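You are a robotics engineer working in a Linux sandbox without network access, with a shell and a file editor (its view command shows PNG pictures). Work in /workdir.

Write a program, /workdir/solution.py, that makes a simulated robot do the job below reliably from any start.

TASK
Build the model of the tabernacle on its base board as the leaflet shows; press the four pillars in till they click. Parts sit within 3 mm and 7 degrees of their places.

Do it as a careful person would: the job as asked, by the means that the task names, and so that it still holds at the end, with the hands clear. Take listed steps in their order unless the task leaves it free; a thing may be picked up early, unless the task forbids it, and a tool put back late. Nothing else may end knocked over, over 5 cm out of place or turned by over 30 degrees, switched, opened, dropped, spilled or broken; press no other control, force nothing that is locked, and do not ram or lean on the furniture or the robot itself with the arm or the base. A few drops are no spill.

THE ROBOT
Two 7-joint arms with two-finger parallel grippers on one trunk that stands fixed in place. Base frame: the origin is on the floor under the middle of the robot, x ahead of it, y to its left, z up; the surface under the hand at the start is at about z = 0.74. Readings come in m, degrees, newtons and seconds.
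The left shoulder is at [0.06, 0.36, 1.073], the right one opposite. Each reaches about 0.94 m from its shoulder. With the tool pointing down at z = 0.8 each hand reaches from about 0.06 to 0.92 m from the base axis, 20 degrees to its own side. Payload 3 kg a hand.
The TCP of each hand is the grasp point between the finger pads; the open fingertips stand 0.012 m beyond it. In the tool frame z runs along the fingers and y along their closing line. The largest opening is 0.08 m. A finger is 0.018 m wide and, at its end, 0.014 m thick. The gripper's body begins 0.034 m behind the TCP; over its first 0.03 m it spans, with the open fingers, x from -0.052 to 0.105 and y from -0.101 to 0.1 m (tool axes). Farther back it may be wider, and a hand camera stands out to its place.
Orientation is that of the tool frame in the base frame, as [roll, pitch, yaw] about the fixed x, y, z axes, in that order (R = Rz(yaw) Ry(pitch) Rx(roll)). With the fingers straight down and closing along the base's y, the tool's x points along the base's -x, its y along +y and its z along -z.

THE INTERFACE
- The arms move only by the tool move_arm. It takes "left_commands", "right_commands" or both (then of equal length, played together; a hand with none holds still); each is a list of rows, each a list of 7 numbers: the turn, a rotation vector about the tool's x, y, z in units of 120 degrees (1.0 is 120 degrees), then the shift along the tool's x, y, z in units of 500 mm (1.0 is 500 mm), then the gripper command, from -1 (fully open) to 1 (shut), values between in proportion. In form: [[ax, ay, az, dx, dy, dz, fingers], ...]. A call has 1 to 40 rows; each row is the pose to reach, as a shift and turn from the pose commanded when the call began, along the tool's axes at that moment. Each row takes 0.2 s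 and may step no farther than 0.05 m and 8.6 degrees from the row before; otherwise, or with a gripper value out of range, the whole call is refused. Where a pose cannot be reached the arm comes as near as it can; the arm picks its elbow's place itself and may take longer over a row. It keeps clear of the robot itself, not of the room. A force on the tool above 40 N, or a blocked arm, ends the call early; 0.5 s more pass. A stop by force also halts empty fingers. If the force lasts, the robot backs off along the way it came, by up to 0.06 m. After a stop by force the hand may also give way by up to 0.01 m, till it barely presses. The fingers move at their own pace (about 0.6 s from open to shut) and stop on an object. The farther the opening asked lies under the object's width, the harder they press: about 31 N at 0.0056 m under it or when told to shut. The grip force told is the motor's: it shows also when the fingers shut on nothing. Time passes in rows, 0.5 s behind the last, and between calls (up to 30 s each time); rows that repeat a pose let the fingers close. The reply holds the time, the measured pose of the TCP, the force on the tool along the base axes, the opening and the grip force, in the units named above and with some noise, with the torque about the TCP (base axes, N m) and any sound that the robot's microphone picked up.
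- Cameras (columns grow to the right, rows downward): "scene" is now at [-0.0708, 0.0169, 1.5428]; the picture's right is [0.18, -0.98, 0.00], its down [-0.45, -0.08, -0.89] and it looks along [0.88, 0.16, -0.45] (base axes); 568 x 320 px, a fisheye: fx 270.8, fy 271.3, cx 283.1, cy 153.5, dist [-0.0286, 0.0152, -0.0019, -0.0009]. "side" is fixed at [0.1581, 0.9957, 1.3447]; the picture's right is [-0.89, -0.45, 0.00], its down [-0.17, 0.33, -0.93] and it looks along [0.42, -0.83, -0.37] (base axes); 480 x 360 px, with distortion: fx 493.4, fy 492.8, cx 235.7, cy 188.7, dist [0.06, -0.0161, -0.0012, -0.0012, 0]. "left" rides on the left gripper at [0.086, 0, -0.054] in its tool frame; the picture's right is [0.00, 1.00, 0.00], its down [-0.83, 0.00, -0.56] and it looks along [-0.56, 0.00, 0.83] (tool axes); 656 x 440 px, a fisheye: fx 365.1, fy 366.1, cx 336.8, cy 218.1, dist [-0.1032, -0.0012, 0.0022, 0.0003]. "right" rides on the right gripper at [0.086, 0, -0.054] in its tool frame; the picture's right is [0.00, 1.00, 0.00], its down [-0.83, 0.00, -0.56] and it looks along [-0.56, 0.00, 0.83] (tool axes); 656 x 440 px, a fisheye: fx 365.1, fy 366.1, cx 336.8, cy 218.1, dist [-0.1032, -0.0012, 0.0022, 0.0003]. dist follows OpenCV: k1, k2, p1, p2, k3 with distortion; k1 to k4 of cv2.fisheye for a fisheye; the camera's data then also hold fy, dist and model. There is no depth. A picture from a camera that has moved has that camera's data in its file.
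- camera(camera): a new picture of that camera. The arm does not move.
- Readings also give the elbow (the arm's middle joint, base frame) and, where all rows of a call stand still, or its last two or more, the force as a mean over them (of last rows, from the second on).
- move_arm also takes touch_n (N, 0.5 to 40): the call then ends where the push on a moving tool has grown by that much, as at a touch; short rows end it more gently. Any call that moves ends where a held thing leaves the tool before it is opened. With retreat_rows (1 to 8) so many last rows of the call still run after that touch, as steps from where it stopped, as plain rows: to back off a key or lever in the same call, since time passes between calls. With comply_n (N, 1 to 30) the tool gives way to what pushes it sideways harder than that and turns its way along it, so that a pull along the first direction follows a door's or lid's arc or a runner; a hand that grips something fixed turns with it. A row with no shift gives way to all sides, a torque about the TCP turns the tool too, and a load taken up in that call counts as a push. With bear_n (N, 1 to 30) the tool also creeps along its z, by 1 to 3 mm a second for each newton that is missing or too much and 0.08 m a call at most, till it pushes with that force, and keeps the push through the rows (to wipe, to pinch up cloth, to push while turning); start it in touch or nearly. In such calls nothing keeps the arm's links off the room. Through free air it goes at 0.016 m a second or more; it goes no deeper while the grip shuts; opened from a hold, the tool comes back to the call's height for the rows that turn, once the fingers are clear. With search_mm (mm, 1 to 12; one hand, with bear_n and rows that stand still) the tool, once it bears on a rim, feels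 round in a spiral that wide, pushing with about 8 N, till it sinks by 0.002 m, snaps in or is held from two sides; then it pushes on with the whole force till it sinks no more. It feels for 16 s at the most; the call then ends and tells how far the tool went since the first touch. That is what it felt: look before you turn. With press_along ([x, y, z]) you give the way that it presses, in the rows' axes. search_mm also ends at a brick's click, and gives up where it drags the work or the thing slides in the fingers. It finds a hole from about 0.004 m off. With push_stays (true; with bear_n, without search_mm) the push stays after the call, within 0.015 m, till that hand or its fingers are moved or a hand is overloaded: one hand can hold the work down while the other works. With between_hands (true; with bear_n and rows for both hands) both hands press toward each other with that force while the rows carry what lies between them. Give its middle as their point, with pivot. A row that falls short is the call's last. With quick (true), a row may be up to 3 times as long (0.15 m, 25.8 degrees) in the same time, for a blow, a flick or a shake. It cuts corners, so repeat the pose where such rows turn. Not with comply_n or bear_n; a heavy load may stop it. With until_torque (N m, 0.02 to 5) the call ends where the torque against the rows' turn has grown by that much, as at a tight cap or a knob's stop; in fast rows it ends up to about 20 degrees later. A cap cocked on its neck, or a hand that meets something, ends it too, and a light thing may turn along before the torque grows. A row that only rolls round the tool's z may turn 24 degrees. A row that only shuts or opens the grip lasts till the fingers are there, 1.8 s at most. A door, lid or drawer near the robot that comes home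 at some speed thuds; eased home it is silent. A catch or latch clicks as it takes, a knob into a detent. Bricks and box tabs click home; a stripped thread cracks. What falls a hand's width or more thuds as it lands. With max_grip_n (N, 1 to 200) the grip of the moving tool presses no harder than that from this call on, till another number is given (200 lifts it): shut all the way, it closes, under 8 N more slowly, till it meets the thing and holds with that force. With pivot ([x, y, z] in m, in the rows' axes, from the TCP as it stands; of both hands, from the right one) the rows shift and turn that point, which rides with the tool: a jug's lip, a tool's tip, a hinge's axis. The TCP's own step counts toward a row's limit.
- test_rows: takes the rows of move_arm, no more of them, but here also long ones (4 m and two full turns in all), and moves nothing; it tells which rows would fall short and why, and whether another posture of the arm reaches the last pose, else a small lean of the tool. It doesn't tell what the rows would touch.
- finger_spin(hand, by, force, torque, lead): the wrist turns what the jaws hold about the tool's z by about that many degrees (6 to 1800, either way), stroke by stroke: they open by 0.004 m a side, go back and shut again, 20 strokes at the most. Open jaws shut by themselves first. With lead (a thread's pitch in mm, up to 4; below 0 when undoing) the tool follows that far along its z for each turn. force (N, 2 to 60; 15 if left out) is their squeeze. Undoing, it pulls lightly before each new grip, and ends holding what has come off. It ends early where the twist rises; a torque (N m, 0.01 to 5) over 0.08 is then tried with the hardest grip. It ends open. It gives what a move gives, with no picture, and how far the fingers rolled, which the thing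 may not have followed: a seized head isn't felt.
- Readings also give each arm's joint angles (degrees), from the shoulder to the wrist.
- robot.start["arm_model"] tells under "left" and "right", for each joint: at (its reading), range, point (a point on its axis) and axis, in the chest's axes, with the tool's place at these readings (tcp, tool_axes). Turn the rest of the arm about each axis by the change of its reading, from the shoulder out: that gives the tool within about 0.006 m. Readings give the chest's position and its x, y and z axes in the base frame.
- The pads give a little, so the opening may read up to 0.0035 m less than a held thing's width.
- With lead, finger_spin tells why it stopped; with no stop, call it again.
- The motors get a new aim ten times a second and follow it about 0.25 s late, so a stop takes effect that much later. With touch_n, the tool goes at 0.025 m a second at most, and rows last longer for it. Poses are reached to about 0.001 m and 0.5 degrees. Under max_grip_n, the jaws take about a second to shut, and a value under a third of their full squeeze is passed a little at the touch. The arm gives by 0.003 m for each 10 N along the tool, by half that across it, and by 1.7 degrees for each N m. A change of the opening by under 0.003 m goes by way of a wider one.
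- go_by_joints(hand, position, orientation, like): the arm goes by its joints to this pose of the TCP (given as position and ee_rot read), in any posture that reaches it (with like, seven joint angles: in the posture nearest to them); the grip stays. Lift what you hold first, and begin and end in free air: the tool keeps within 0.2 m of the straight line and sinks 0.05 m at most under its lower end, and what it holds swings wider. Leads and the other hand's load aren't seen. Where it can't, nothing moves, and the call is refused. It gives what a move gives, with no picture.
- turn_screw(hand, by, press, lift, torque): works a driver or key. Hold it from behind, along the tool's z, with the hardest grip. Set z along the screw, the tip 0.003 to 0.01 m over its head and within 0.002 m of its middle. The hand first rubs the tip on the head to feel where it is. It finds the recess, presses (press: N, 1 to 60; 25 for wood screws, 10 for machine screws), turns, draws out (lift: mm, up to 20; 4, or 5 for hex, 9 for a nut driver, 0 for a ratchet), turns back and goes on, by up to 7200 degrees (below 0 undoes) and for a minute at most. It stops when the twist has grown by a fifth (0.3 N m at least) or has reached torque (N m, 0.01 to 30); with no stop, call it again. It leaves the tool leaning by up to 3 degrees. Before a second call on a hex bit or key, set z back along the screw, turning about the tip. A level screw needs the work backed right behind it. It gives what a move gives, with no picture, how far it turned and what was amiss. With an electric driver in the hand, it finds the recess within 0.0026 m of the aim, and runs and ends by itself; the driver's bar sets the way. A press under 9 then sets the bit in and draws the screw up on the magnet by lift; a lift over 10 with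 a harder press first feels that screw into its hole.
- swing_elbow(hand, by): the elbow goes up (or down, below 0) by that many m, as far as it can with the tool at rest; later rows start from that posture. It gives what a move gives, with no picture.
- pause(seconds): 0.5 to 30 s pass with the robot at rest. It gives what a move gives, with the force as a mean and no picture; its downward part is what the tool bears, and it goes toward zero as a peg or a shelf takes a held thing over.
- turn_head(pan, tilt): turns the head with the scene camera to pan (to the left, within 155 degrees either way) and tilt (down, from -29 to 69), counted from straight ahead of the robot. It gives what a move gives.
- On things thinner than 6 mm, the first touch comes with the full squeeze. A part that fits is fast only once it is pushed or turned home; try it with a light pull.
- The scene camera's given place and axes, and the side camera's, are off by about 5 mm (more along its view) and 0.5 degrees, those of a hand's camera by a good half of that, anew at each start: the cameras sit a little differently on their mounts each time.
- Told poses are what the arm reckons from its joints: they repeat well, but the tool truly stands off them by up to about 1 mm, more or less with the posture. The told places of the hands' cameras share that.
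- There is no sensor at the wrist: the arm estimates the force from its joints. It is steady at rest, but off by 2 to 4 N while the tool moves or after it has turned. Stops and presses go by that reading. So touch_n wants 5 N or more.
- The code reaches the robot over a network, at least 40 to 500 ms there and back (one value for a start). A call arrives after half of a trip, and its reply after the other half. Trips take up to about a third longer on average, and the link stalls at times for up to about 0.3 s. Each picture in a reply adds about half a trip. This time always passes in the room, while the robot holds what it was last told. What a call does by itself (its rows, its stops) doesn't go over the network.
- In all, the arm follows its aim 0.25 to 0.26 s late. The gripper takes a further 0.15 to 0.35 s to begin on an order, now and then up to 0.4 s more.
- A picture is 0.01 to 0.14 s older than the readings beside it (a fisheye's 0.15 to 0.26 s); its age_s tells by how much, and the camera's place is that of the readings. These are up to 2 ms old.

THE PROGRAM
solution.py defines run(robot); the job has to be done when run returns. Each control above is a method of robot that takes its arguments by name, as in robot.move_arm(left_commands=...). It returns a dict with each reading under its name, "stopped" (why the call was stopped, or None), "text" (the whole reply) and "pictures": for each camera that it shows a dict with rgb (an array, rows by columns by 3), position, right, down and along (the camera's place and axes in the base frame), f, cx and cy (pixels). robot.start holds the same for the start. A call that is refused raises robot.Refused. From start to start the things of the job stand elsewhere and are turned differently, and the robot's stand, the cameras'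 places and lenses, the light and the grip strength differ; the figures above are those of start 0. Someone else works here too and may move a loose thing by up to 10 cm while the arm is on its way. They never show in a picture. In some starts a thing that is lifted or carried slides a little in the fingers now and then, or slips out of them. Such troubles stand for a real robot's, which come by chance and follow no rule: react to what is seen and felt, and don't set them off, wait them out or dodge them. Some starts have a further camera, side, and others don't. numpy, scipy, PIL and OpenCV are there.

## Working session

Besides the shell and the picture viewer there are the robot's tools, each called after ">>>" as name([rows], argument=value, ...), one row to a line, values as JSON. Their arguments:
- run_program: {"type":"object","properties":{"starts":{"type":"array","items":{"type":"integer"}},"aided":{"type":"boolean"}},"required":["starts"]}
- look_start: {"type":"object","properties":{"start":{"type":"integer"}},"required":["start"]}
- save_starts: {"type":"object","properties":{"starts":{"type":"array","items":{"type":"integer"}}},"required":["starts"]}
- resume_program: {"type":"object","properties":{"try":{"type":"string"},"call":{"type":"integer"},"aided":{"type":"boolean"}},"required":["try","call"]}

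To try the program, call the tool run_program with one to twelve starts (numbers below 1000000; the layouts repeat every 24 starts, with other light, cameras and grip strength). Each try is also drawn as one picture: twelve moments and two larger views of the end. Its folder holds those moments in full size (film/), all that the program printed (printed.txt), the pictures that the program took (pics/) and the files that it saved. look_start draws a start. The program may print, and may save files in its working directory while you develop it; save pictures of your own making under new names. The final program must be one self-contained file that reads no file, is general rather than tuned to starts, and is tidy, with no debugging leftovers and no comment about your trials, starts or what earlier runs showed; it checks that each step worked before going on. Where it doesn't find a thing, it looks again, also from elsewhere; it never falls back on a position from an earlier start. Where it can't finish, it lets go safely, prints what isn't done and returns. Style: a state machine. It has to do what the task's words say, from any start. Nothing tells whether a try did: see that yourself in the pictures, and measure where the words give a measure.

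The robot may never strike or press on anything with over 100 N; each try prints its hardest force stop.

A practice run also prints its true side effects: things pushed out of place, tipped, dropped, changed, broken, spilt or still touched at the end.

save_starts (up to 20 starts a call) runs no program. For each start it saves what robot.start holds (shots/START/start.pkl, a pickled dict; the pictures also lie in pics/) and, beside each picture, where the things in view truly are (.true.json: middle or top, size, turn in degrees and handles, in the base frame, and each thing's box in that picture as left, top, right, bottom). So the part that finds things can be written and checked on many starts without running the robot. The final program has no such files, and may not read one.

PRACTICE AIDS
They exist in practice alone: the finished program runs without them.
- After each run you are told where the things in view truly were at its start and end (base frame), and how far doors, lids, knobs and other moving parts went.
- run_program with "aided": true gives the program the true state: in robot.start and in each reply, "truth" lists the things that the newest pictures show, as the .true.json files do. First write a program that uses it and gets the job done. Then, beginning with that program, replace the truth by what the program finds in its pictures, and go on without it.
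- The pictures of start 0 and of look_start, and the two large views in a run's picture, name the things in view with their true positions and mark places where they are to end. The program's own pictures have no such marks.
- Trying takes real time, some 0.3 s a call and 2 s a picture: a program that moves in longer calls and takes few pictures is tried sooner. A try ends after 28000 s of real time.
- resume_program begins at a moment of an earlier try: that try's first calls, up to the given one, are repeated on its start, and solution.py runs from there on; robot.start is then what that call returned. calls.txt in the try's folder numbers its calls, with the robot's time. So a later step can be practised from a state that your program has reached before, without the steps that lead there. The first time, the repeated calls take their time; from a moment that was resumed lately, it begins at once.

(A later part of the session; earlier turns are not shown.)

```bash
cd /workdir; sed -n 1,250p src/g_planner.py
```

```text
# ---------------------------------------------------------------- choosing grips and ways

RELEASE = 8 * MM


@functools.lru_cache(maxsize=None)
def grips_of(kind, rough):
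    """The tool's poses in a kind's frame whose pads hold it and that otherwise keep off it, with their widths and their costs.

    Rough grips do for fetching it out of a corner or setting it upright, not for fitting it in.
    """
    grips = [(spot_on(*point, direction - 90), width * MM, 0.0) for point, direction, width in kind.grips]
    for point, direction, slope in kind.rough if rough else ():
        centre = spot_on(*point, direction - 90) @ turn('x', slope)
        near = [solid.corners for solid in kind.shape.solids
                if slope == 90 or solid.corners[:, 2].min() - 20 * MM < centre[2, 3] < solid.corners[:, 2].max() + 6 * MM]
        width = np.ptp(apply(inverse(centre), np.concatenate(near))[:, 1])
        grips.append((centre, np.ceil(width / (2 * MM) - 0.01) * 2 * MM, 4.0 + abs(slope) % 90 / 6))
    rows = []
    for centre, width, cost in grips:
        orbit = np.array([centre @ turn('y', tilt) @ DOWN @ turn('z', flip) @ shift(z=-PAD_POINT)
                          for tilt in np.arange(0, 360, 5) for flip in (0, 180)])
        free = HAND.clearance(orbit, kind.boxes) > 3 * MM
        free &= finger_boxes(width + RELEASE).clearance(orbit, kind.boxes) > 0.3 * MM
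        for pose in orbit[free]:
            x, y, z = apply(inverse(pose), kind.shape.points).T
            proud = np.abs(y[(np.abs(x) < 10 * MM) & (z > -8 * MM) & (z < FINGERTIP + 1.2 * MM)]) - width / 2
            if not np.any((proud > 0.8 * MM) & (proud < RELEASE)):
                rows.append((pose, width, cost))
    return tuple(np.array(column) for column in zip(*rows))


def crowding(clearance, least, ample):
    """A cost that grows as a clearance (in m) falls from ample to least (in mm), and is endless below that."""
    return np.where(clearance < least * MM, np.inf, ((ample - clearance / MM) / (ample - least)).clip(0) ** 2)


def hand_cost(tools, gaps, obstacles):
    """How cramped the hand is at each pose, with the fingers at each gap."""
    rows = np.c_[tools.reshape(-1, 16), gaps].round(5)
    _, first, back = np.unique(rows, axis=0, return_index=True, return_inverse=True)
    tools, gaps = tools[first], gaps[first]
    cost = 3 * crowding(HAND.clearance(tools, obstacles), 3, 16)
    for gap in np.unique(gaps[np.isfinite(cost)]):
        some = np.isfinite(cost) & (gaps == gap)
        cost[some] += 1.5 * crowding(finger_boxes(gap).clearance(tools[some], obstacles), 0.4, 6)
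    return cost[back.ravel()]


def entry_cost(tools, widths, obstacles):
    """How cramped the hand is round a thing at each pose with the best opening of the fingers, and that opening."""
    costs, best = np.full(len(tools), np.inf), np.zeros(len(tools))
    for spare, extra in ((22, 0), (14, 0.3), (8, 1), (5, 1.6), (2.6, 2.4)):
        some, openings = np.flatnonzero(costs > extra), np.minimum(widths + spare * MM, WIDEST)
        cost = hand_cost(tools[some], openings[some], obstacles) + extra if len(some) else costs[some]
        better = cost < costs[some]
        costs[some[better]], best[some[better]] = cost[better], openings[some[better]]
    return costs, best


def reach_cost(arm, tools):
    """How awkward each pose is for the arm, and for its camera, which sees nothing from below the table's edge."""
    slant = np.degrees(np.arccos(np.clip(-tools[..., 2, 2], -1, 1)))
    wound = (np.abs(arm.kinematics.roll(tools)) - 135).clip(0)
    blind = tools[..., 2, :] @ np.r_[CAMERA_AT, 1] < TABLE_TOP + 0.02
    return (2 * crowding(0.719 - arm.kinematics.stretch(tools), 9, 50) + np.where(slant > 80, np.inf, (slant / 30) ** 2)
            + (wound / 25) ** 2 + 12 * blind)


class Goal:
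    """Where a thing is to go: a spot so deep in a host or else on the table, and the seat that it fills there, if any."""

    def __init__(self, spot, host=None, depth=0.0, seat=None):
        self.spot, self.host, self.depth, self.seat = spot, host, depth, seat

    @property
    def pose(self):
        return self.host.pose @ self.spot if self.host else self.spot

    def holds(self, pose):
        """Whether a thing at this pose stands in the host at this goal; in the rack, anywhere along the groove."""
        along, across, up = np.abs(apply(inverse(self.pose), pose[:3, 3]))
        return lean_of(pose) < 12 and up < 0.6 * self.depth and max(across, along * (0.1 if self.host.kind is RACK else 1)) < 4 * MM


class Move:
    """How an arm brings a thing to a goal: the tool's pose in the thing's frame, the width there and the opening before.

    If the move slides, the thing stays in its stand and serves as a handle to slide that stand over the table. If it
    has no width, the thing is not gripped but dragged by a fingertip.
    """

    def __init__(self, arm, thing, goal, grip, width, opening, cost):
        self.arm, self.thing, self.goal, self.grip, self.width, self.opening = arm, thing, goal, grip, width, opening
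        self.cost, self.slides, self.way = cost, False, (goal.pose - thing.pose)[:3, 3]


def cheapest(moves):
    return min(filter(None, moves), key=lambda move: move.cost, default=None)


def plan_move(arms, thing, goals, obstacles, later_obstacles=None, rough=False):
    """The best way for one of the arms to bring the thing from where it is to one of the goals, or None."""
    later_obstacles = later_obstacles or obstacles
    grips, widths, extras = grips_of(thing.kind, rough)
    extras = extras + sum(3.0 * (np.abs(grips - grip).max((1, 2)) < 0.2) for grip in thing.failed_grips)
    if thing.fallen:
        picks = thing.pose @ grips
        lowest = picks[:, 2] @ (0, 0, FINGERTIP, 1) - 9 * MM * np.abs(picks[:, 2, 0]) - (widths / 2 + 0.018) * np.abs(picks[:, 2, 1])
        floor = apply(thing.pose, thing.kind.shape.corners)[:, 2].min()
        rise = (floor + 1.2 * MM - lowest).clip(0)
        picks[:, 2, 3] += rise
        some = (rise < 6 * MM + 9 * MM * np.abs(picks[:, 2, 0])) & (picks[:, 2, 2] < 0)
        grips, widths, extras = inverse(thing.pose) @ picks[some], widths[some], extras[some]
    picks, places = thing.pose @ grips, np.array([goal.pose for goal in goals])[:, None] @ grips
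    if thing.kind in PUSHED:
        extras = np.where((picks - thing.pose)[:, :3, 3] @ (goals[0].pose - thing.pose)[:3, 3] > 0, np.inf, extras)
    costs = np.array([reach_cost(arm, picks) + reach_cost(arm, places) for arm in arms]) + extras
    some = np.isfinite(costs).any((0, 1))
    if not some.any():
        return None
    entries, openings = np.full((2, len(grips)), np.inf)
    entries[some], openings[some] = entry_cost(picks[some], widths[some], obstacles)
    costs += entries
    some = np.isfinite(costs).any(0)
    if not some.any():
        return None
    costs[:, some] += hand_cost(places[some], np.broadcast_to(widths + RELEASE, some.shape)[some], later_obstacles)
    costs += [0.3 * ((arm.kinematics.roll(picks) - arm.kinematics.roll(places)) / 180) ** 2 for arm in arms]
    known = {}

    def reachable(arm, tool, boxes):
        key = (arm, tool.round(4).tobytes())
        if key not in known:
            known[key] = arm.kinematics.posture(tool, boxes) is not None
        return known[key]

    for index in np.argsort(costs, axis=None):
        side, goal, grip = np.unravel_index(index, costs.shape)
        if np.isinf(costs.flat[index]) or len(known) > 60:
            return None
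        if reachable(arms[side], places[goal, grip], later_obstacles) and reachable(arms[side], picks[grip], obstacles):
            return Move(arms[side], thing, goals[goal], grips[grip], widths[grip], openings[grip], costs.flat[index])
    return None


class Planner:
    """Chooses the next move toward filling a seat: the part's own, or one that first brings it near or makes room."""

    EASY, EXTRA, HOPELESS = 4.5, 2.5, 40.0

    def __init__(self, scene, arms):
        self.scene, self.arms = scene, arms

    def plan(self, thing, goals, rough=False):
        return plan_move(self.arms, thing, goals, self.scene.obstacles(self.scene.riders(thing)), rough=rough)

    def fingertip_on(self, thing, way=(0, 0, 0)):
        """The best move that puts the end of one finger on the top of a thing and takes it along the way, or None."""
        corners = apply(thing.pose, thing.kind.shape.corners)
        top = corners[corners[:, 2] > corners[:, 2].max() - 1.5 * MM].mean(0)
        turns = np.array([turn('z', yaw) @ turn('y', slant) @ DOWN @ turn('z', spin) for slant in (0, 7, 15, 30, 40, 50, 60)
                          for yaw in range(0, 360, 15) for spin in range(0, 360, 30 if slant else 360)])
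        tools, gaps = np.tile(turns, (2, 1, 1)), np.repeat([0, WIDEST], len(turns))
        ends = np.array(rectangle(0, 7, 18, 14, FINGERTIP / MM)) * MM + np.outer(gaps, (0, 0.5, 0))[:, None]
        ends = np.einsum('nij,nkj->nki', tools[:, :3, :3], ends)
        weights = np.exp(-ends[..., 2:] / (4 * MM))
        tools[:, :3, 3] = top - (ends * weights).sum(1) / weights.sum(1)
        later, obstacles = shift(*way) @ tools, self.scene.obstacles([thing])
        costs = np.array([reach_cost(arm, tools) + reach_cost(arm, later) for arm in self.arms]) + 20 * gaps
        costs[:, (gaps > 0) & (tools[:, 2, 1] > -0.2)] = np.inf
        some = np.isfinite(costs).any(0)
        costs[:, some] += sum(hand_cost(poses[some], gaps[some], obstacles) for poses in (tools, later)) if some.any() else 0
        for index in np.argsort(costs, axis=None)[:min(30, np.isfinite(costs).sum())]:
            arm, k = self.arms[index // len(tools)], index % len(tools)
            if all(arm.kinematics.posture(poses[k], obstacles) is not None for poses in (tools, later)):
                goal = Goal(shift(*way) @ thing.pose)
                return Move(arm, thing, goal, inverse(thing.pose) @ tools[k], None, gaps[k], costs.flat[index])
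        return None

    def drag(self, thing):
        """A move that drags a part out of a tight place: to where it can be gripped, or else to where it has more room."""
        scene, centre = self.scene, thing.body.centre
        others = sum((other.boxes for other in scene.present([thing])), scene.room)
        longest = np.linalg.svd(apply(thing.pose, thing.kind.shape.corners)[:, :2] - centre[:2], False)[2][0]
        moves = []
        for yaw, length in itertools.product(range(0, 360, 45), (0.025, 0.05)):
            way = apply(turn('z', yaw), np.r_[length * longest, 0])
            room = thing.boxes.clearance(np.array([shift(*part * way + 3 * MM * UP) for part in np.linspace(0, 1, 8)]), others)
            move = room.min() > min(0, room[0] - MM) and scene.inside(centre + way, 0.03) and self.fingertip_on(thing, way)
            if move:
                around = thing.boxes.clearance(shift(*way + 0.015 * UP), others)[0]
                move.cost += 80 * np.linalg.norm((centre + way)[:2] - (0.5, -0.15)) + 60 * length - 100 * around
                moves.append(move)
        moves.sort(key=lambda move: move.cost)
        for move in moves[:8]:
            with scene.supposing(thing, move.goal.pose):
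                if any(self.set_upright(thing, stops) for stops in range(3)):
                    return move
        return moves[0] if moves else None

    def draw_near(self, kind):
        """The first move for sliding the board or the rack toward the robot, if that gains much."""
        stand = self.scene.one(kind)
        poses = [pose for pose in self.berths(stand, 0.05) if stand.pose[0, 3] - pose[0, 3] > 0.015]
        return next(filter(None, (self.slide(stand, pose) for pose in poses)), None)

    def push_home(self):
        """The first move for pushing back the leaflet, once no part waits beside it, or the rack, once the model is built."""
        scene = self.scene
        waiting = [thing.pose[:2, 3] for thing in scene.present() if thing.kind not in LOADS and not thing.seat]
        for kind, along in ((LEAFLET, (0, 1, 0)), (RACK, (1, 0, 0))):
            stand = scene.one(kind)
            way = apply(inverse(stand.pose), stand.home[:3, 3]) * along
            if np.linalg.norm(way) > 0.02 and not (self.beside_leaflet(waiting, way[1]) if kind is LEAFLET else waiting):
                move = self.slide(stand, stand.pose @ shift(*way))
                if move:
                    return move
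        return None

    def pick_up(self):
        """The first move of the shortest way to set a fallen part upright again."""
        return next(filter(None, (self.set_upright(thing, stops) for stops in range(3) for thing in self.scene.fallen())), None)

    def make_room(self):
        """The first move of a change round a fallen part after which that can be set upright."""
        for thing in self.scene.fallen():
            for other, pose, first in self.rearrangements([thing]):
                with self.scene.supposing(other, pose):
                    if any(self.set_upright(thing, stops) for stops in range(3)):
                        return first
        return None

    def set_upright(self, thing, stops):
        """The first move for setting a part upright, if it is laid down so many times on the way to be gripped anew."""
        if not stops:
            return self.clear_away(thing)
        firsts = filter(None, (self.plan(thing, goals, True) for goals in self.lying_places(thing)))
        for first in sorted(firsts, key=lambda move: move.cost)[:8 // stops]:
            with self.scene.supposing(thing, first.goal.pose):
                if self.set_upright(thing, stops - 1):
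                    return first
        return None

    def lying_places(self, thing):
        """For each way in which the thing can lie on the table or stand on end in the rack, the goals that turn it there."""
        kind = thing.kind
        rests = [shift(*-apply(rest, kind.shape.centre)[:2]) @ rest for rest in rests_of(kind)
```

```bash
cd /workdir; sed -n 251,500p src/g_planner.py
```

```text
                 if 45 < lean_of(rest) < 135 and apply(rest, kind.shape.centre)[2] < 0.025]
        others, places = sum((other.boxes for other in self.scene.present([thing])), Boxes.of([])), []
        for spot, rest in itertools.product(self.free_spots(thing), rests):
            poses = np.array([upright(*spot, self.scene.top, yaw) @ rest for yaw in range(0, 360, 45)])
            places.append([Goal(same) for pose in poses[kind.boxes.clearance(poses, others) > 6 * MM] for same in kind.alike(pose)])
        places += [[Goal(goal.spot @ end, goal.host, goal.depth) for goal in goals for end in ON_END]
                   for goals in self.stand_places(thing) if kind is LONG_WALL]
        return filter(None, places)

    def beside_leaflet(self, places, side):
        """Whether one of the places is beside the leaflet, to its left or, with a side below zero, to its right."""
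        foot = self.scene.one(LEAFLET).pose[:2, 3]
        return any(x > foot[0] - 0.06 and (y - foot[1]) * side > 0 for x, y in places)

    def next_move(self, seat):
        cost, move = self.difficulty(seat)
        if cost > self.EASY + self.EXTRA:
            for thing, pose, first in self.rearrangements(self.scene.waiting(seat.kind)):
                if first.cost < cost:
                    with self.scene.supposing(thing, pose):
                        after = self.difficulty(seat)[0] + first.cost
                    cost, move = (after, first) if after < cost else (cost, move)
        return move

    def difficulty(self, seat):
        """What it costs to fill the seat as things stand, and the first move for it; without one, how far from possible it is."""
        host = self.scene.one(seat.host)
        goals = [Goal(spot, host, seat.depth, seat) for spot in seat.kind.alike(seat.spot)]
        parts = self.scene.waiting(seat.kind)
        move = cheapest(self.plan(thing, goals) for thing in parts)
        if not move or move.cost > self.EASY:
            move = cheapest([move] + [self.detour(thing, goals) for thing in parts if thing.kind in FURNITURE or thing.fallen])
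        if move:
            return move.cost, move
        taken = cheapest(self.plan(thing, [Goal(thing.pose)], True) for thing in parts)
        with self.scene.supposing(parts[0], goals[0].pose):
            put = self.plan(parts[0], goals[:1])
        return self.HOPELESS + sum(end.cost if end else self.HOPELESS for end in (taken, put)), None

    def free_spots(self, thing, lane=None):
        """A few roomy places on the table's front where the thing can stand for a while."""
        scene = self.scene
        others = sum((other.boxes for other in scene.present([thing])), lane or Boxes.of([]))
        grid = np.mgrid[scene.low[0] + 0.04:scene.low[0] + 0.3:0.015, scene.low[1] + 0.12:scene.high[1] - 0.04:0.015].reshape(2, -1).T
        low, high = (others.distance(np.c_[grid, np.full(len(grid), scene.top + z)]) for z in (0.008, 0.08))
        score = 3 * low.clip(0, 0.06) + high.clip(0, 0.12) - 0.25 * np.linalg.norm(grid - (scene.low[0] + 0.06, 0), axis=1)
        score[low < min(thing.kind.shape.radius, 0.035) + 0.008] = -np.inf
        spots = []
        while len(spots) < 3 and np.isfinite(score.max()):
            spots.append(grid[score.argmax()])
            score[np.linalg.norm(grid - spots[-1], axis=1) < 0.07] = -np.inf
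        return spots

    def resting_places(self, thing, lane=None):
        """For each place where the thing can stand for a while, in its stand if it has one, the goals that turn it there."""
        return self.table_places(thing, lane) if thing.kind in FURNITURE else self.stand_places(thing)

    def table_places(self, thing, lane=None):
        yaws = yaw_of(self.scene.one(BOARD).pose) + np.arange(0, 360, max(45, 180 / thing.kind.turns))
        return [[Goal(upright(*spot, self.scene.top, yaw)) for yaw in yaws] for spot in self.free_spots(thing, lane)]

    def stand_places(self, thing):
        scene, kind = self.scene, thing.kind
        if kind in FURNITURE:
            return []
        stand, depth = (scene.one(HOLDER), 17.5 * MM) if kind is PILLAR else (scene.one(RACK), 8 * MM)
        taken = [other.pose for other in scene.riders(stand) if other is not thing and other is not stand]
        return [[Goal(turned, stand, depth) for turned in kind.alike(spot)] for load, spot in LOADS[stand.kind]
                if (load in WALLS) == (kind in WALLS) and all(apart(stand.pose @ spot, pose)[0] > 0.015 for pose in taken)]

    def refuge(self, move, places):
        """The goal at one of the places where the thing in the hand is best put away as it is held, or None."""
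        goals, obstacles = sum(places, []), self.scene.obstacles()
        if not goals:
            return None
        tools = np.array([goal.pose @ move.grip for goal in goals])
        costs = reach_cost(move.arm, tools) + hand_cost(tools, np.full(len(tools), move.width + RELEASE), obstacles)
        return next((goals[index] for index in np.argsort(costs)[:np.isfinite(costs).sum()]
                     if move.arm.kinematics.posture(tools[index], obstacles) is not None), None)

    def detour(self, thing, goals):
        """A move that sets the thing down where it can be gripped anew, at the cost of both moves."""
        moves = []
        for place in self.resting_places(thing):
            first = self.plan(thing, place, True)
            if first:
                with self.scene.supposing(thing, first.goal.pose):
                    second = self.plan(thing, goals)
                if second:
                    first.cost += second.cost + self.EXTRA * (1 + thing.detours)
                    moves.append(first)
        return cheapest(moves)

    def rearrangements(self, parts):
        """Changes that may make room for the parts, each as a thing, its new pose and the first move toward that.

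        A neighbour is taken away, a panel is tipped to the other side of its groove, or a stand is slid.
        """
        scene, places = self.scene, [part.body.centre[:2] for part in parts]
        for thing in scene.present(parts):
            loose = thing.kind not in LOADS and not thing.seat and (not thing.host or parts[0].fallen)
            if loose and min(np.linalg.norm(thing.pose[:2, 3] - places, axis=1)) < (0.06 if thing.host else 0.13):
                move = self.clear_away(thing)
                if move:
                    yield thing, move.goal.pose, move
        for panel in scene.riders(scene.one(RACK))[1:]:
            groove, lean = groove_of(panel.host, panel.pose)
            if 1.5 < abs(lean) < 8 and min(np.linalg.norm(panel.pose[:2, 3] - places, axis=1)) < 0.05 and panel.detours < 4:
                pose = about(groove, 'x', -2 * lean) @ panel.pose
                move = self.fingertip_on(panel, apply(pose - panel.pose, panel.kind.height * UP))
                if move:
                    move.cost = self.EXTRA * (1 + panel.detours)
                    yield panel, pose, move
        for stand in map(scene.one, LOADS):
            for pose in self.berths(stand, 0.01):
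                if stand.kind is not LEAFLET or self.beside_leaflet(places, (stand.pose - pose)[1, 3]):
                    move = self.slide(stand, pose)
                    if move:
                        yield stand, pose, move

    def clear_away(self, thing, lane=None):
        move = cheapest(self.plan(thing, place, True) for place in self.resting_places(thing, lane))
        if move:
            move.cost = 0.3 * move.cost + self.EXTRA * (1 + thing.detours)
        return move

    def berths(self, stand, rim):
        """Poses to which a stand may slide; the panels stay as far as the rim from the table's front.

        The board and the holder stay near their homes. The rack and the leaflet are pushed back later.
        """
        place = stand.pose[:3, 3]
        if stand.kind is RACK:
            foremost = min([thing.pose[0, 3] for thing in self.scene.riders(stand)[1:]] + [place[0] + 0.01])
            most = (foremost - self.scene.low[0] - rim) / stand.pose[0, 0]
            ways = np.r_[np.arange(-most, -0.015, 0.04), np.arange(0.06, self.scene.low[0] + 0.37 - place[0], 0.06)]
            aims = [stand.pose @ shift(way) for way in ways]
        elif stand.kind is LEAFLET:
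            aims = [stand.pose @ shift(y=side * way) for side in SIGNS for way in (0.045, 0.08, 0.12)]
        elif stand.kind is BOARD:
            aims = [shift(*stand.home[:2, 3] + (-0.042, 0) - place[:2]) @ stand.pose]
        else:
            ways = [apply(turn('z', yaw), unit((thing.pose[:3, 3] - place) * (1, 1, 0)))
                    for thing in self.scene.riders(stand) if thing is not stand for yaw in (-15, 15)]
            aims = [shift(*0.042 * way) @ stand.pose for way in ways]
            aims = [aim for aim in aims if apart(aim, stand.home)[0] < 0.044]
        fixed = [thing for thing in self.scene.present(self.scene.riders(stand)) if thing.host or thing.kind not in FURNITURE]
        poses = []
        for aim in aims:
            lane = self.lane(stand, aim)
            room = [boxes.clearance(np.eye(4), sum((thing.boxes for thing in fixed), Boxes.of([])))[0] for boxes in lane]
            clear = np.cumprod((np.array(room) > min(0.004, room[0] - 0.5 * MM))).sum() - 1
            pose = shift(*(aim[:3, 3] - place) * clear / (len(lane) - 1)) @ stand.pose
            if self.scene.inside(pose[:3, 3], 0.035) and all(apart(pose, other)[0] > 0.012 for other in poses + [stand.pose]):
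                poses.append(pose)
        return poses

    def lane(self, stand, pose):
        """The boxes of a stand and its load at each step of a straight slide to the pose."""
        boxes, way = sum((thing.boxes for thing in self.scene.riders(stand)), Boxes.of([])), pose[:3, 3] - stand.pose[:3, 3]
        return [boxes.at(shift(*part * way)) for part in np.linspace(0, 1, 15)]

    def slide(self, stand, pose):
        """The first move for sliding a stand to the pose: the slide itself, or taking a small part out of its lane."""
        scene, way = self.scene, pose[:3, 3] - stand.pose[:3, 3]
        lane = sum(self.lane(stand, pose)[1:], Boxes.of([]))
        loose = [thing for thing in scene.present() if thing.kind in FURNITURE and not thing.host]
        clearing = [self.clear_away(thing, lane) for thing in loose if thing.boxes.clearance(np.eye(4), lane)[0] < 0.004]
        if not all(clearing):
            return None
        gone, moves = [move.thing for move in clearing], []
        for handle in self.handles(stand, way):
            with scene.supposing(stand, pose):
                goal, later = Goal(handle.pose), scene.obstacles([handle] + gone)
            move = plan_move(self.arms, handle, [goal], scene.obstacles([handle] + gone), later)
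            if move:
                tools = [shift(*part * way) @ handle.pose @ move.grip for part in np.linspace(0, 1, 12)]
                hand = HAND + finger_boxes(move.opening)
                if hand.clearance(tools, scene.obstacles(scene.riders(stand) + gone)).min() > 2 * MM:
                    move.slides, move.cost = True, 0.3 * move.cost + self.EXTRA + 3 * np.linalg.norm(way)
                    moves.append(move)
        if not moves:
            return None
        first = clearing[0] if clearing else cheapest(moves)
        first.cost = cheapest(moves).cost + sum(move.cost for move in clearing)
        return first

    def handles(self, stand, way):
        """By what a stand can be slid this way without turning much."""
        loads = [thing for thing in self.scene.riders(stand) if thing is not stand]
        if stand.kind is HOLDER:
            return [thing for thing in loads if unit((thing.pose - stand.pose)[:2, 3]) @ unit(way[:2]) > 0.9]
        if stand.kind is RACK and loads:
            return sorted(loads, key=lambda thing: thing.pose[0, 3])[:2]
        return [stand]


def plan_way(arm, target, obstacles, load=None):
    """The lowest clear way to the target, as the poses and postures between which the joints turn evenly, or None.

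    The load is the boxes of what the hand holds, in the tool's frame. Near its ends the way may be as narrow as they are.
    """
    kinematics, hand = arm.kinematics, HAND + finger_boxes(max(arm.gap, arm.opening))
    hand = hand + load if load else hand
    end = kinematics.posture(target, obstacles, arm.joints)
    if end is None:
        return None
    ends = np.array([arm.pose, target])
    room = hand.clearance(ends, obstacles) - 1.5 * MM

    def stop_near(pose, joints):
        found = kinematics.solve(pose, joints[None], any_roll=True)
        return (kinematics.forward(found)[0][0], found[0]) if len(found) else None

    def connect(a, b, splits=2):
        """The stops after a that lead to b; a stretch that strays from the straight line is split."""
        joints = a[1] + np.linspace(0, 1, 7 + 2 * int(np.abs(b[1] - a[1]).max() / 0.08))[:, None] * (b[1] - a[1])
        tools = kinematics.forward(joints)[0]
        strays = tools[:, :3, 3] - np.linspace(tools[0, :3, 3], tools[-1, :3, 3], len(tools))
        if np.linalg.norm(strays, axis=1).max() > 0.05 or np.abs(strays[:, 2]).max() > 0.02:
            half = len(tools) // 2
            middle = splits and stop_near(shift(*-strays[half]) @ tools[half], joints[half])
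            first = middle and connect(a, middle, splits - 1)
            second = first and connect(middle, b, splits - 1)
            return first + second if second else None
        needed = (room + 0.08 * np.linalg.norm(tools[:, None, :2, 3] - ends[:, :2, 3], axis=2)).min(1).clip(None, 0.012)
        clear = np.all(hand.clearance(tools, obstacles) > needed) and kinematics.clearance(joints, obstacles).min() > 0.008
        return [b] if clear else None

    for rise, inset in sorted(itertools.product((0, 0.025, 0.05, 0.08, 0.12, 0.17, 0.23), (0, 0.06, 0.14)), key=sum):
        height, branches = ends[:, 2, 3].min() + rise, [[(arm.pose, arm.joints)], [(target, end)]]
        for branch in branches:
            pose = branch[0][0]
            raised = shift(z=max(0, height - pose[2, 3])) @ pose
            for via in (raised, shift(*inset * unit(np.array([0.5, -0.15, pose[2, 3]]) - pose[:3, 3])) @ raised):
                if branch[-1] and apart(via, branch[-1][0])[0] > 5 * MM:
                    branch.append(stop_near(via, branch[-1][1]))
        stops, way = branches[0] + branches[1][::-1], []
        for a, b in zip(stops, stops[1:]):
            stretch = a and b and connect(a, b)
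            if not stretch:
                break
            way += stretch
        else:
            return way
    return None
```

```bash
cd /workdir; sed -n 1,290p src/h_builder.py
```

```text
# ---------------------------------------------------------------- the state machine

FIRM = spread_of((0.8, 0.25, 0.5), (0.3, 0.7, 0.35))
SLIPPED = spread_of((3, 0.3, 3), (0.3, 6, 0.4))
TWISTED = spread_of((0.5, 0.5, 0.4), (0.4, 0.4, 5))
ON_RIM = (0, 4.5)
FEELING_ROUND = [(0, 0), (-1.2, 0), (1.2, 0), (0, -0.9), (0, 0.9), ON_RIM, (0, 0), (-2.2, 0), (2.2, 0),
                 (-1.4, -0.8), (1.4, 0.8), (-1.4, 0.8), (1.4, -0.8)]


def viewpoint(point, distance, elevation, yaw, roll=0):
    """The tool's pose at which its camera looks at the point from that far, that steeply and that way."""
    tool = turn('z', yaw) @ turn('y', elevation - 90 + CAMERA_SLANT) @ turn('x', roll) @ DOWN
    sight = apply(tool @ turn('y', -CAMERA_SLANT), UP)
    return shift(*point - distance * sight - apply(tool, CAMERA_AT)) @ tool


class State(enum.Enum):
    SURVEY = 'survey'
    CALIBRATE = 'calibrate'
    INVENTORY = 'inventory'
    CHOOSE = 'choose'
    SEARCH = 'search'
    APPROACH = 'approach'
    GRASP = 'grasp'
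    SLIDE = 'slide'
    DRAG = 'drag'
    LIFT = 'lift'
    CARRY = 'carry'
    ALIGN = 'align'
    INSERT = 'insert'
    PRESS = 'press'
    RELEASE = 'release'
    CHECK = 'check'
    RECOVER = 'recover'
    SECURE = 'secure'
    INSPECT = 'inspect'
    FINISH = 'finish'


class Builder:
    """Each state is a method that does its step, checks it and returns the next state."""

    def __init__(self, robot):
        self.sounds = []
        self.arms = self.right, self.left = Arm(robot, 'right', self.sounds), Arm(robot, 'left', self.sounds)
        self.scene, self.seats, self.views, self.touches = Scene(), leaflet_seats(), [], []
        self.planner = Planner(self.scene, self.arms)
        self.preparations = {4: BOARD, 5: RACK}
        self.move = self.held = self.taken = self.sought = self.worksite = None
        self.troubles = self.setbacks = self.heard = 0

    def run(self):
        state = State.SURVEY
        while state is not State.FINISH and self.setbacks < 25:
            try:
                state = getattr(self, state.value)()
            except Dropped:
                state = self.setback(f'the {self.move.thing.kind.name} left the hand', State.RECOVER)
            except Blocked as reason:
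                state = self.setback(f'a move ended early: {reason}', State.RECOVER if self.move else state)
        self.finish()

    def setback(self, what, state):
        print(what)
        self.setbacks += 1
        return state

    # ---- getting about

    def travel(self, arm, target, load=None):
        """Takes an arm to a pose by a clear way, with the other arm at rest; says whether there is such a way."""
        way = plan_way(arm, target, self.scene.obstacles(), load)
        if way is None:
            return False
        other = self.left if arm is self.right else self.right
        if target is not arm.rest and apart(other.pose, other.rest)[0] > 0.02 and not self.travel(other, other.rest):
            return False
        for pose, joints in way:
            if max(np.divide(apart(arm.pose, pose), (2 * MM, 1))) > 1:
                arm.swing(pose, joints)
        return True

    def look_from(self, arm, tools):
        """A view from the first of the poses that the arm can safely reach, as a list; empty if there is none."""
        hand, obstacles = HAND + finger_boxes(WIDEST), self.scene.obstacles()
        for tool in tools:
            if hand.clearance(tool, obstacles)[0] > 0.012 and self.travel(arm, tool):
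                return [arm.look()]
        return []

    def look_down(self, arm, x, y):
        return self.look_from(arm, [viewpoint(np.array([x - back, y, TABLE_TOP]), 0.3, 90, 180) for back in (0, 0.03, 0.06, 0.1)])

    def look_ahead(self, arm, x, y):
        return self.look_from(arm, [viewpoint(np.array([x, y, TABLE_TOP]), 0.33, 65, 0)])

    def look_round(self, point):
        """Close views of a point from up to three sides."""
        views = []
        for side in (0, 90, -90, 180):
            if len(views) < 3:
                views += self.look_from(self.left if point[1] > 0 else self.right, [
                    viewpoint(point, distance, elevation, side + more)
                    for distance in (0.15, 0.19, 0.24) for elevation in (55, 75) for more in (0, -30, 30)])
        return views

    def hover(self, tool, load=None):
        """The pose over this one from which the hand and its load can leave or arrive sideways."""
        boxes = finger_boxes(self.move.opening) + load if load else Boxes.of([(0, 0, 18, self.move.opening / MM, 0, 12)])
        tools = np.array([shift(z=rise) @ tool for rise in np.arange(0.015, 0.2, 0.005)])
        return tools[np.argmax(boxes.clearance(tools, self.scene.obstacles()) > 0.012)]

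    # ---- getting to know the scene

    def survey(self):
        """Looks over the table, each time from a little elsewhere, and finds it, the board and the leaflet."""
        self.scene = self.planner.scene = scene = Scene()
        self.views = []
        more = 0.025 * (0, 1, -1)[self.setbacks % 3]
        for arm, y in ((self.left, 0.08), (self.right, -0.15), (self.right, -0.36)):
            self.views += self.look_ahead(arm, 0.64 + more, y + more)
        if not scene.find_table(self.views):
            return self.setback('the table is not found', State.SURVEY)
        (front, right), left = scene.low, scene.high[1]
        for arm, x, y in ((self.right, 0.27, right + 0.19), (self.right, 0.15, right + 0.43), (self.left, 0.29, left - 0.06),
                          (self.left, 0.13, left - 0.08)):
            self.views += self.look_down(arm, front + x + more, y + more)
        if not (scene.find_table(self.views) and scene.find_stand(self.views, BOARD) and scene.find_leaflet(self.views)):
            return self.setback('the board or the leaflet is not found', State.SURVEY)
        return State.CALIBRATE

    def calibrate(self):
        """Finds how each camera sits on its hand, from views of the board from many sides."""
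        board = self.scene.one(BOARD)
        for arm, aside, doubt, angles in (
                (self.right, -0.02, spread_of((8, 8, 2), (0.1, 0.1, 2)),
                 ((85, 150, 0), (56, 80, 0), (35, 0, 0), (56, 0, 25), (56, 0, -25), (75, 0, 0), (56, -80, 0))),
                (self.left, 0.1, spread_of((2, 2, 1), (0.1, 0.1, 0.2)),
                 ((85, 150, 0), (50, 60, 0), (35, 0, 0), (56, 0, -25), (75, 0, 0), (56, -80, 0)))):
            point = board.pose[:3, 3] + (-0.015, aside, BOARD_TOP * MM)
            views = [view for view in self.views if view.side == arm.side and np.linalg.norm(view.eye - point) < 0.4]
            for angle in angles:
                views += self.look_from(arm, [viewpoint(point + (-back, 0, 0), distance, *angle)
                                              for back in (0, 0.04, 0.08) for distance in (0.18, 0.2, 0.22, 0.25)])
            mount, pose, quality = calibrate(views, board.body, doubt, [self.scene.table])
            if quality < 0.65:
                return self.setback(f'the {arm.side} camera does not see the board as expected', State.SURVEY)
            arm.mount, board.pose = mount, pose
            for view in self.views:
                view.pose = view.told @ mount if view.side == arm.side else view.pose
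        return State.INVENTORY

    def inventory(self):
        """Finds the rack, the holder and the small parts."""
        scene = self.scene
        scene.find_table(self.views)
        scene.find_leaflet(self.views)
        if not all(scene.find_stand(self.views, kind) for kind in (RACK, HOLDER)):
            return self.setback('the rack or the holder is not found', State.SURVEY)
        scene.things += [Thing(kind, None) for kind in FURNITURE if not scene.all(kind)]
        scene.find_furniture(self.views)
        scene.unknown = Boxes.of([])
        for thing in scene.present():
            thing.home = thing.pose
        return State.CHOOSE

    def search(self):
        """Looks for a thing that is not where it was thought to be: round that place, all over the table, and all over anew."""
        scene, (thing, near) = self.scene, self.sought
        if thing.kind not in LOADS:
            thing.pose = thing.host = thing.place = None
        scene.unknown = Boxes.of([(*near[:2] / MM, 260, 260, 0, (scene.top + thing.kind.height) / MM + BOARD_TOP)])
        (front, right), left = scene.low, scene.high[1]
        places = np.array([near[:2], (front + 0.1, right + 0.2), (front + 0.1, left - 0.4), (front + 0.1, left - 0.15),
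                           (front + 0.3, right + 0.14), (front + 0.25, left - 0.4), (front + 0.3, left - 0.1)])
        for aside in (0, (0.03, 0.06)):
            views, tried = [], []
            for x, y in places + aside:
                arm, y = self.left if y > 0 else self.right, np.clip(y, right + 0.14, left)
                views += self.look_down(arm, x, y) + self.look_ahead(arm, x, y)
                if views and (self.find_stand(thing, views) if thing.kind in LOADS else self.find_part(thing, views, near, tried)):
                    scene.unknown = Boxes.of([])
                    return State.CHOOSE
        return self.setback(f'the {thing.kind.name} is not found', State.FINISH)

    def find_stand(self, stand, views):
        """Finds a stand anew. Where someone else has put it is its home from then on."""
        before = stand.pose
        found = self.scene.find_leaflet(views) if stand.kind is LEAFLET else self.scene.find_stand(views, stand.kind)
        stand.home = stand.pose @ inverse(before) @ stand.home
        return found

    def find_part(self, thing, views, near, tried):
        """Looks closely at the places not yet tried where the views show its colours, and where it was last."""
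        scene = self.scene
        goals = [goals[0] for goals in self.planner.stand_places(thing)]
        goals += [Goal(seat.spot, scene.one(seat.host), seat.depth) for seat in self.open_seats() if seat.kind is thing.kind
                  and (seat.host is BOARD or scene.one(seat.host).seat)]
        for place in scene.strays(scene.evidence(views), thing.kind) + [near]:
            if thing.pose is None and all(np.linalg.norm((place - other)[:2]) > 0.04 for other in tried):
                tried.append(place)
                scene.recognise((self.look_round(np.r_[place[:2], scene.top + 0.02]) + views[::-1])[:3], thing, place, goals)
        return thing.pose is not None

    def seek(self, thing, near):
        self.move, self.sought = None, (thing, near)
        return State.SEARCH

    # ---- one move of one thing

    def open_seats(self):
        return [seat for seat in self.seats if all(thing.seat is not seat for thing in self.scene.things)]

    def loose_pillars(self):
        """How many of the pillars in the board have been heard to spring out again."""
        seated = sum(pillar.seat is not None for pillar in self.scene.all(PILLAR))
        return seated - self.sounds.count('snap') + self.sounds.count('pop')

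    def choose(self):
        """Picks the next move."""
        scene, seats = self.scene, self.open_seats()
        self.move, self.troubles = None, 0
        for thing in scene.things:
            if thing.pose is None:
                return self.seek(thing, scene.one(BOARD).pose[:3, 3])
        if self.loose_pillars() > 0:
            return State.SECURE
        self.move = self.planner.pick_up() or self.planner.push_home()
        if self.move or not seats:
            return State.APPROACH if self.move else State.INSPECT
        if seats[0].step in self.preparations:
            self.move = self.planner.draw_near(self.preparations[seats[0].step])
        if not self.move:
            self.preparations.pop(seats[0].step, None)
            moves = (self.planner.next_move(seat) for seat in seats if seat.step == seats[0].step)
            self.move = next(filter(None, moves), None) or self.planner.make_room()
        stuck = [thing for thing in scene.fallen() + scene.waiting(seats[0].kind) if not thing.host and thing.detours < 6]
        self.move = self.move or next(filter(None, map(self.planner.drag, stuck)), None)
        return State.APPROACH if self.move else self.setback(f'no way is found to fit the {seats[0].kind.name}', State.FINISH)

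    def approach(self):
        """Goes over the thing and sees that it is still there."""
        scene, move, arm, thing = self.scene, self.move, self.move.arm, self.move.thing
        if move.width is None:
            return State.DRAG
        arm.open(min(arm.opening, move.opening))
        if not self.travel(arm, self.hover(thing.pose @ move.grip)):
            raise Blocked('no clear way to the thing')
        arm.open(move.opening)
        before, views = thing.pose, [arm.look()]
        if not scene.confirm(views, thing):
            lost = thing if thing.host and scene.refine(views, thing.root) else thing.root
            return self.setback(f'the {lost.kind.name} is not where it was', self.seek(lost, before[:3, 3]))
        for other in scene.riders(scene.one(RACK)):
            if other.host and other is not thing and np.linalg.norm((other.pose - thing.pose)[:2, 3]) < 0.045:
                scene.refine(views, other)
        (cost,), (opening,) = entry_cost((thing.pose @ move.grip)[None], np.array([move.width]), scene.obstacles([thing]))
        distance, angle = apart(before, thing.pose)
        if distance > 5 * MM or angle > 10 or np.isinf(cost):
            return self.setback(f'the {thing.kind.name} does not stand as it was seen', State.CHOOSE)
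        move.opening = opening
        arm.open(opening)
        return State.GRASP

    def grasp(self):
        """Lowers the open fingers round the thing, centres them by a close view and shuts them."""
        move, arm, thing = self.move, self.move.arm, self.move.thing
        tool = thing.pose @ move.grip
        rise = UP if thing.kind in FURNITURE else unit(UP - tool[2, 1] * tool[:3, 1])
        arm.move(shift(*(arm.pose - tool)[2, 3] * rise) @ tool, 0.05, None if move.opening > move.width + 6 * MM else np.zeros(3))
        if arm.feel(tool, speed=0.025) > 2.5 * MM:
            raise Blocked(f'the fingers do not get round the {thing.kind.name}')
        if not self.scene.confirm([arm.look()], thing, 2.5):
            arm.move(self.hover(tool))
            return self.setback(f'the {thing.kind.name} is not between the fingers', self.seek(thing.root, tool[:3, 3]))
        arm.move(thing.pose @ move.grip, 0.02, np.zeros(3))
        if thing.kind not in PUSHED and not arm.shut(move.width if move.goal.seat else 0, move.width):
            raise Blocked(f'the grip on the {thing.kind.name} is not as it should be')
        return State.SLIDE if move.slides else State.LIFT

    def slide(self):
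        """Slides a stand over the table, lets go of it and sees where it has come to."""
        move, arm, stand = self.move, self.move.arm, self.move.thing.root
        start = arm.pose
        try:
            arm.move(shift(*move.way) @ start, 0.012)
        finally:
```

```bash
cd /workdir; sed -n 291,550p src/h_builder.py
```

```text
            self.scene.move(stand, shift(*(arm.pose - start)[:2, 3]) @ stand.pose)
        if move.thing.kind in PUSHED:
            arm.move(shift(*-0.005 * unit(move.way)) @ arm.pose)
        arm.open(move.width + RELEASE)
        arm.move(self.hover(arm.pose))
        if not self.scene.confirm([arm.look()], stand, 7):
            return self.seek(stand, stand.pose[:3, 3])
        self.preparations = {step: kind for step, kind in self.preparations.items()
                             if kind is not stand.kind or step > min([seat.step for seat in self.open_seats()], default=9)}
        return State.CHOOSE

    def fingertip_to(self, move, above):
        """Brings the end of a finger so high over the top of a thing."""
        tool = move.thing.pose @ move.grip
        move.arm.open(move.opening)
        if not self.travel(move.arm, shift(z=0.025) @ tool):
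            raise Blocked(f'no clear way to the {move.thing.kind.name}')
        move.arm.move(shift(z=above) @ tool, 0.05, np.zeros(3))

    def drag(self):
        """Drags a part by its top with a fingertip that bears lightly on it, and looks where it has come to."""
        move, arm, thing = self.move, self.move.arm, self.move.thing
        thing.detours += 1
        self.fingertip_to(move, 5 * MM)
        start = arm.pose
        arm.feel(shift(z=-0.02) @ start, 6)
        arm.step(shift(*move.way) @ arm.pose, 0.015, bear_n=4, press_along=(-arm.pose[2, :3]).tolist())
        arm.move(shift(z=0.02 + (start - arm.pose)[2, 3]) @ arm.pose, 0.03)
        if thing.host and self.scene.confirm([arm.look()], thing):
            return State.CHOOSE
        return self.seek(thing, thing.body.centre + move.way)

    def load(self):
        return self.move.thing.kind.boxes.at(self.held)

    def aim(self, above=0.0, aside=(0, 0)):
        """The tool's pose that has the held thing so high over its goal and so many mm along and across it."""
        return shift(z=above) @ self.move.goal.pose @ spot_on(*aside, 0) @ inverse(self.held)

    def height(self):
        return (self.move.arm.pose @ self.held - self.move.goal.pose)[2, 3]

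    def lead_point(self):
        """The point of the held thing that meets its seat first, in the tool's frame."""
        kind, goal = self.move.thing.kind, self.move.goal
        heights = apply(goal.pose, kind.shape.corners)[:, 2]
        foot = kind.shape.corners[heights < heights.min() + 2 * MM].mean(0)
        return apply(self.held, BAR * MM * UP if goal.seat and kind in CURTAINS else foot)

    def sight(self, reach=2.5):
        """Looks where the goal's host is and how the thing lies in the hand."""
        view, host = self.move.arm.look(), self.move.goal.host
        if host and not self.scene.confirm([view], host, reach, [Body(self.move.thing.kind.shape, view.tool @ self.held)]):
            raise Blocked(f'the {host.kind.name} is not where it was')
        self.sight_load(view)

    def sight_load(self, view):
        """Finds how the thing lies in the hand; it may have slid down in the fingers or turned between them."""
        kind, others, pose = self.move.thing.kind, self.scene.bodies(), view.tool @ self.taken
        if kind in WALLS and abs(self.held[1, 1]) > 0.9:
            inertia, sunk = 0 if self.held is self.taken else 3, (inverse(self.held) @ self.taken)[2, 3] / MM
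            self.held = inverse(view.tool) @ by_planks(view, Body(kind.shape, view.tool @ self.held), others, inertia, sunk + 1.3)
            return
        fit = Fit([view], Body(kind.shape, pose), others, FIRM, 1.8, view.tool)
        if fit.quality < 0.7:
            fits = [Fit([view], Body(kind.shape, shift(z=-drop * MM) @ pose), others, SLIPPED, 3.5, view.tool) for drop in (0, 4, 8, 12)]
            moved = max(fits + [Fit([view], Body(kind.shape, pose), others, TWISTED, 1.8)], key=lambda other: other.quality)
            if moved.quality > fit.quality + 0.12:
                fit, self.taken = moved, inverse(view.tool) @ moved.pose
        self.held = inverse(view.tool) @ fit.pose

    def unwedge(self, rack):
        """Sets the held panel upright if it leans away from the rack's middle; like that it would jam in its groove."""
        arm = self.move.arm
        groove, lean = groove_of(rack, arm.pose @ self.held)
        foot, outward = groove @ shift(z=4 * MM), np.copysign(1, (inverse(rack.pose) @ groove)[0, 3] + lean * MM)
        if lean * outward > 1:
            arm.move(about(foot, 'x', -lean - outward) @ arm.pose, 0.01, apply(inverse(arm.pose), foot[:3, 3]))

    def lift(self):
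        """Draws the thing out of its host, and puts it back if the host comes along."""
        move, arm, thing, scene = self.move, self.move.arm, self.move.thing, self.scene
        self.held = self.taken = inverse(move.grip)
        host, pose, thing.pose, thing.host, thing.place = thing.host, thing.pose, None, None, None
        if not host:
            return State.CARRY
        if host.kind is RACK:
            self.unwedge(host)
        start = arm.pose
        arm.move(shift(z=0.025) @ start, 0.03)
        views, load = [arm.look()], [Body(thing.kind.shape, arm.pose @ self.held)]
        stayed, raised = (scene.likeness(views, host, shift(z=rise) @ host.pose, arm.pose @ self.held, load) for rise in (0, 0.022))
        if raised < stayed + 0.05:
            if thing.kind in WALLS and lean_of(pose) < 20:
                self.sight_load(views[0])
            return State.CARRY
        arm.feel(start)
        thing.failed_grips.append(move.grip)
        move.goal = Goal(inverse(host.pose) @ pose, host)
        return self.setback(f'the {host.kind.name} comes along with the {thing.kind.name}', State.RELEASE)

    def carry(self):
        """Raises the thing and brings it over its goal."""
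        arm, self.touches = self.move.arm, []
        arm.move(self.hover(arm.pose, self.load()), 0.06)
        if not self.travel(arm, self.hover(self.aim(), self.load()), self.load()):
            raise Blocked('no clear way to the goal')
        self.sight(2.5 if self.move.goal.seat and not self.troubles else 7)
        return State.ALIGN if self.move.goal.host else State.INSERT

    def align(self):
        """Lowers the thing to just over its goal and sets it true there by sight."""
        arm, above = self.move.arm, 3 * MM + self.move.goal.depth
        for _ in range(3):
            arm.move(self.aim(max(above, self.height())), 0.05)
            if self.height() > above + 2 * MM and arm.feel(self.aim(above), speed=0.025) > 0.02:
                break
            self.sight()
            distance, angle = apart(arm.pose @ self.held, shift(z=above) @ self.move.goal.pose)
            if distance < 2.2 * MM and angle < 2:
                break
        if self.height() > above + 6 * MM:
            raise Blocked(f'something is in the way of the {self.move.thing.kind.name}')
        return State.INSERT

    def insert(self):
        """Feels the thing down. It has gone in if it is seen to be deep enough, or comes much deeper than at an earlier touch.

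        If it has not, it is tried a little aside, and once right on the rim to learn the height of that.
        """
        move, arm, kind = self.move, self.move.arm, self.move.thing.kind
        depth, aside = move.goal.depth, FEELING_ROUND[len(self.touches) % len(FEELING_ROUND)]
        if move.goal.host and aside is not ON_RIM:
            arm.move(self.aim(depth + 2.5 * MM, aside), 0.03, self.lead_point())
        else:
            arm.move(self.aim(self.height(), aside), 0.05)
        self.heard, self.worksite = len(self.sounds), move.goal.pose
        hung = move.goal.seat and kind in CURTAINS
        arm.feel(shift(z=(depth - 2 * MM if hung else -4 * MM) - self.height()) @ arm.pose, speed=0.009 if kind in WALLS else 0.012)
        if kind in WALLS:
            self.sight_load(arm.look())
        sunk = depth - apply(arm.pose @ self.held - move.goal.pose, kind.shape.corners)[:, 2].max()
        self.touches.append(arm.pose[2, 3])
        deeper = max(self.touches) - self.touches[-1]
        if move.goal.seat and kind is PILLAR and (sunk > 2.2 * MM or deeper > 3 * MM):
            return State.PRESS
        if not move.goal.host or (sunk > 0.8 * MM if hung else sunk > 0.55 * depth or deeper > 0.7 * depth):
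            return State.RELEASE
        following = len(self.touches) % len(FEELING_ROUND)
        if not following:
            raise Blocked(f'the {kind.name} does not go in')
        to_rim = FEELING_ROUND[following] is ON_RIM
        arm.move(shift(z=max(3 * MM, depth + 3 * MM - self.height() * (not to_rim))) @ arm.pose, 0.02)
        return State.INSERT if to_rim else State.ALIGN

    def press(self):
        """Presses a pillar home till it clicks."""
        arm = self.move.arm
        home = shift(z=-10 * MM) @ arm.pose
        for force in (12, 18, 26):
            if self.sounds[self.heard:][-1:] == ['snap']:
                break
            arm.feel(home, force)
        if self.sounds[self.heard:][-1:] == ['snap']:
            return State.RELEASE
        arm.move(self.aim(self.move.goal.depth + 3 * MM), 0.02)
        return self.setback('the pillar has not clicked', State.ALIGN if len(self.touches) < 3 else State.RECOVER)

    def release(self):
        move, arm, thing = self.move, self.move.arm, self.move.thing
        arm.open(move.width + RELEASE)
        thing.pose, thing.host, self.held = move.goal.pose, move.goal.host, None
        back = arm.pose @ shift(z=-0.026)
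        if not move.goal.seat and HAND.clearance(back, self.scene.obstacles())[0] > 3 * MM:
            arm.move(back, 0.03)
        arm.move(self.hover(arm.pose), 0.05)
        return State.CHECK

    def check(self):
        """Sees that the thing has stayed where it was put."""
        goal, thing, views = self.move.goal, self.move.thing, [self.move.arm.look()]
        if goal.seat and self.scene.confirm(views, goal.host, 2.5) and self.scene.sits(views, thing, goal.pose):
            thing.pose, thing.place = goal.pose, goal
            return State.CHOOSE
        if not self.scene.confirm(views, thing):
            return self.setback(f'the {thing.kind.name} is not where it was put', self.seek(thing, thing.pose[:3, 3]))
        thing.detours += not goal.seat
        return self.setback(f'the {thing.kind.name} does not sit right', State.CHOOSE) if goal.seat else State.CHOOSE

    def recover(self):
        """After a move that went wrong: tries it again, puts away what is held, or rises and looks for the thing."""
        move, arm, thing = self.move, self.move.arm, self.move.thing
        thing.failed_grips.append(move.grip)
        self.troubles += 1
        if self.held is not None and arm.width:
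            if self.troubles > 1:
                move.goal = (self.troubles < 4 and self.planner.refuge(move, self.planner.stand_places(thing))
                             or self.planner.refuge(move, self.planner.table_places(thing)))
            return State.CARRY if move.goal and self.troubles < 6 else State.FINISH
        near, self.held = arm.pose[:3, 3], None
        arm.open(max(arm.opening, move.opening))
        arm.step(shift(z=0.06) @ arm.pose)
        return self.seek(thing if thing.pose is None else thing.root, near)

    def poke(self, pillar, force):
        """Presses straight down on a pillar's pin with a fingertip."""
        move = self.planner.fingertip_on(pillar)
        if move:
            self.fingertip_to(move, 4 * MM)
            start = move.arm.pose
            move.arm.step(shift(z=-10 * MM) @ start, 0.008, touch_n=force)
            move.arm.move(shift(z=0.02) @ start, 0.03)

    def secure(self):
        """Presses the pillars by their pins, from the last place of work on, till those that sprang out have clicked again."""
        pillars = sorted((pillar for pillar in self.scene.all(PILLAR) if pillar.seat),
                         key=lambda pillar: apart(pillar.pose, self.worksite)[0])
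        for force, pillar in itertools.product((6, 9, 13), pillars):
            if self.loose_pillars() > 0:
                self.poke(pillar, force)
        if self.loose_pillars() > 0:
            self.sounds += ['snap'] * self.loose_pillars()
            return self.setback('a pillar has not clicked again', State.CHOOSE)
        return State.CHOOSE

    def inspect(self):
        """Looks the finished model over from above."""
        scene, board, views = self.scene, self.scene.one(BOARD), []
        for u in (-0.11, 0.0, 0.11):
            x, y, _ = apply(board.pose, (u, 0, 0))
            views += self.look_from(self.right, [viewpoint(np.array([x, y, scene.top]), 0.26, elevation, 0) for elevation in (85, 75, 65)])
        scene.confirm(views, board)
        for thing in scene.things:
            if thing.place and not scene.sits(views, thing, thing.place.pose):
                thing.place = None
                state = State.CHOOSE if scene.refine(views, thing) else self.seek(thing, thing.pose[:3, 3])
                return self.setback(f'the {thing.kind.name} does not sit right', state)
        return State.FINISH

    def finish(self):
        """Sets down what is still held, takes the hands away and tells what is not done."""
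        for arm in self.arms:
            with contextlib.suppress(Blocked, Dropped):
                if arm.width:
                    arm.feel(shift(z=self.scene.top - arm.pose[2, 3]) @ arm.pose, speed=0.025)
                    arm.open(arm.width + RELEASE)
                    arm.move(shift(z=0.08) @ arm.pose)
                self.travel(arm, arm.rest)
        if self.open_seats():
            print('not done:', ', '.join(seat.kind.name for seat in self.open_seats()))


def run(robot):
    Builder(robot).run()
```

```bash
cd /workdir; ls runs | tail -15; ls runs/$(ls runs | tail -1); cat dev/ends.py; python3 -m pyflakes --version; awk '{print length}' src/*.py | sort -n | tail -30 | tr '\n' ' '; echo; awk 'length>120' src/*.py | wc -l; grep -n "\.six\b\|\.doubt\|\.outlines" src/*.py dev/wrap.py dev/drop.py
```

```text
040_start150
040_start151
041_start151
042_start152
042_start153
042_start154
042_start155
042_start156
042_start157
042_start158
042_start159
042_start160
042_start161
042_start162
042_start163
calls.txt
dump.pkl
film
film.png
log.txt
pics
printed.txt
solution.py
# montage of the last inspect pictures of a batch
import sys,glob,cv2,numpy as np,os,re
ims=[]
for r in sorted(glob.glob('runs/%s_*'%sys.argv[1])):
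    P=sorted(glob.glob(r+'/pics/*right.png'),key=lambda p:int(re.findall(r'\d+',os.path.basename(p))[0]))
    im=cv2.imread(P[-2])[90:370,100:580]; im=np.clip(im*1.25,0,255).astype(np.uint8); cv2.putText(im,r[9:],(5,18),0,0.6,(0,255,255),2); ims.append(im)
while len(ims)%3: ims.append(0*ims[0])
cv2.imwrite('v/m.png',np.vstack([np.hstack(ims[k:k+3]) for k in range(0,len(ims),3)]))
128 128 128 129 129 129 130 130 130 130 130 131 131 131 131 131 131 132 132 132 132 132 133 133 134 134 137 137 139 143 
116
src/c_edges.py:185:            x, self.doubt = settle(misses, 0.5 * weights, x, np.r_[spread, self.SWELL], reaches / 2.5)
src/c_edges.py:187:        self.six, self.outlines, self.quality = x, outlines, agreement(outlines, misses(x))
dev/wrap.py:36:        log('   fit',name[0] if name else '?','hand' if frame is not None else '','r%.0f q%.2f'%(reach,s.quality),s.six[:3]*1e3,s.six[3:6],'n%d'%sum(o.worth.sum() for o in s.outlines))
python3.13: No module named pyflakes
```

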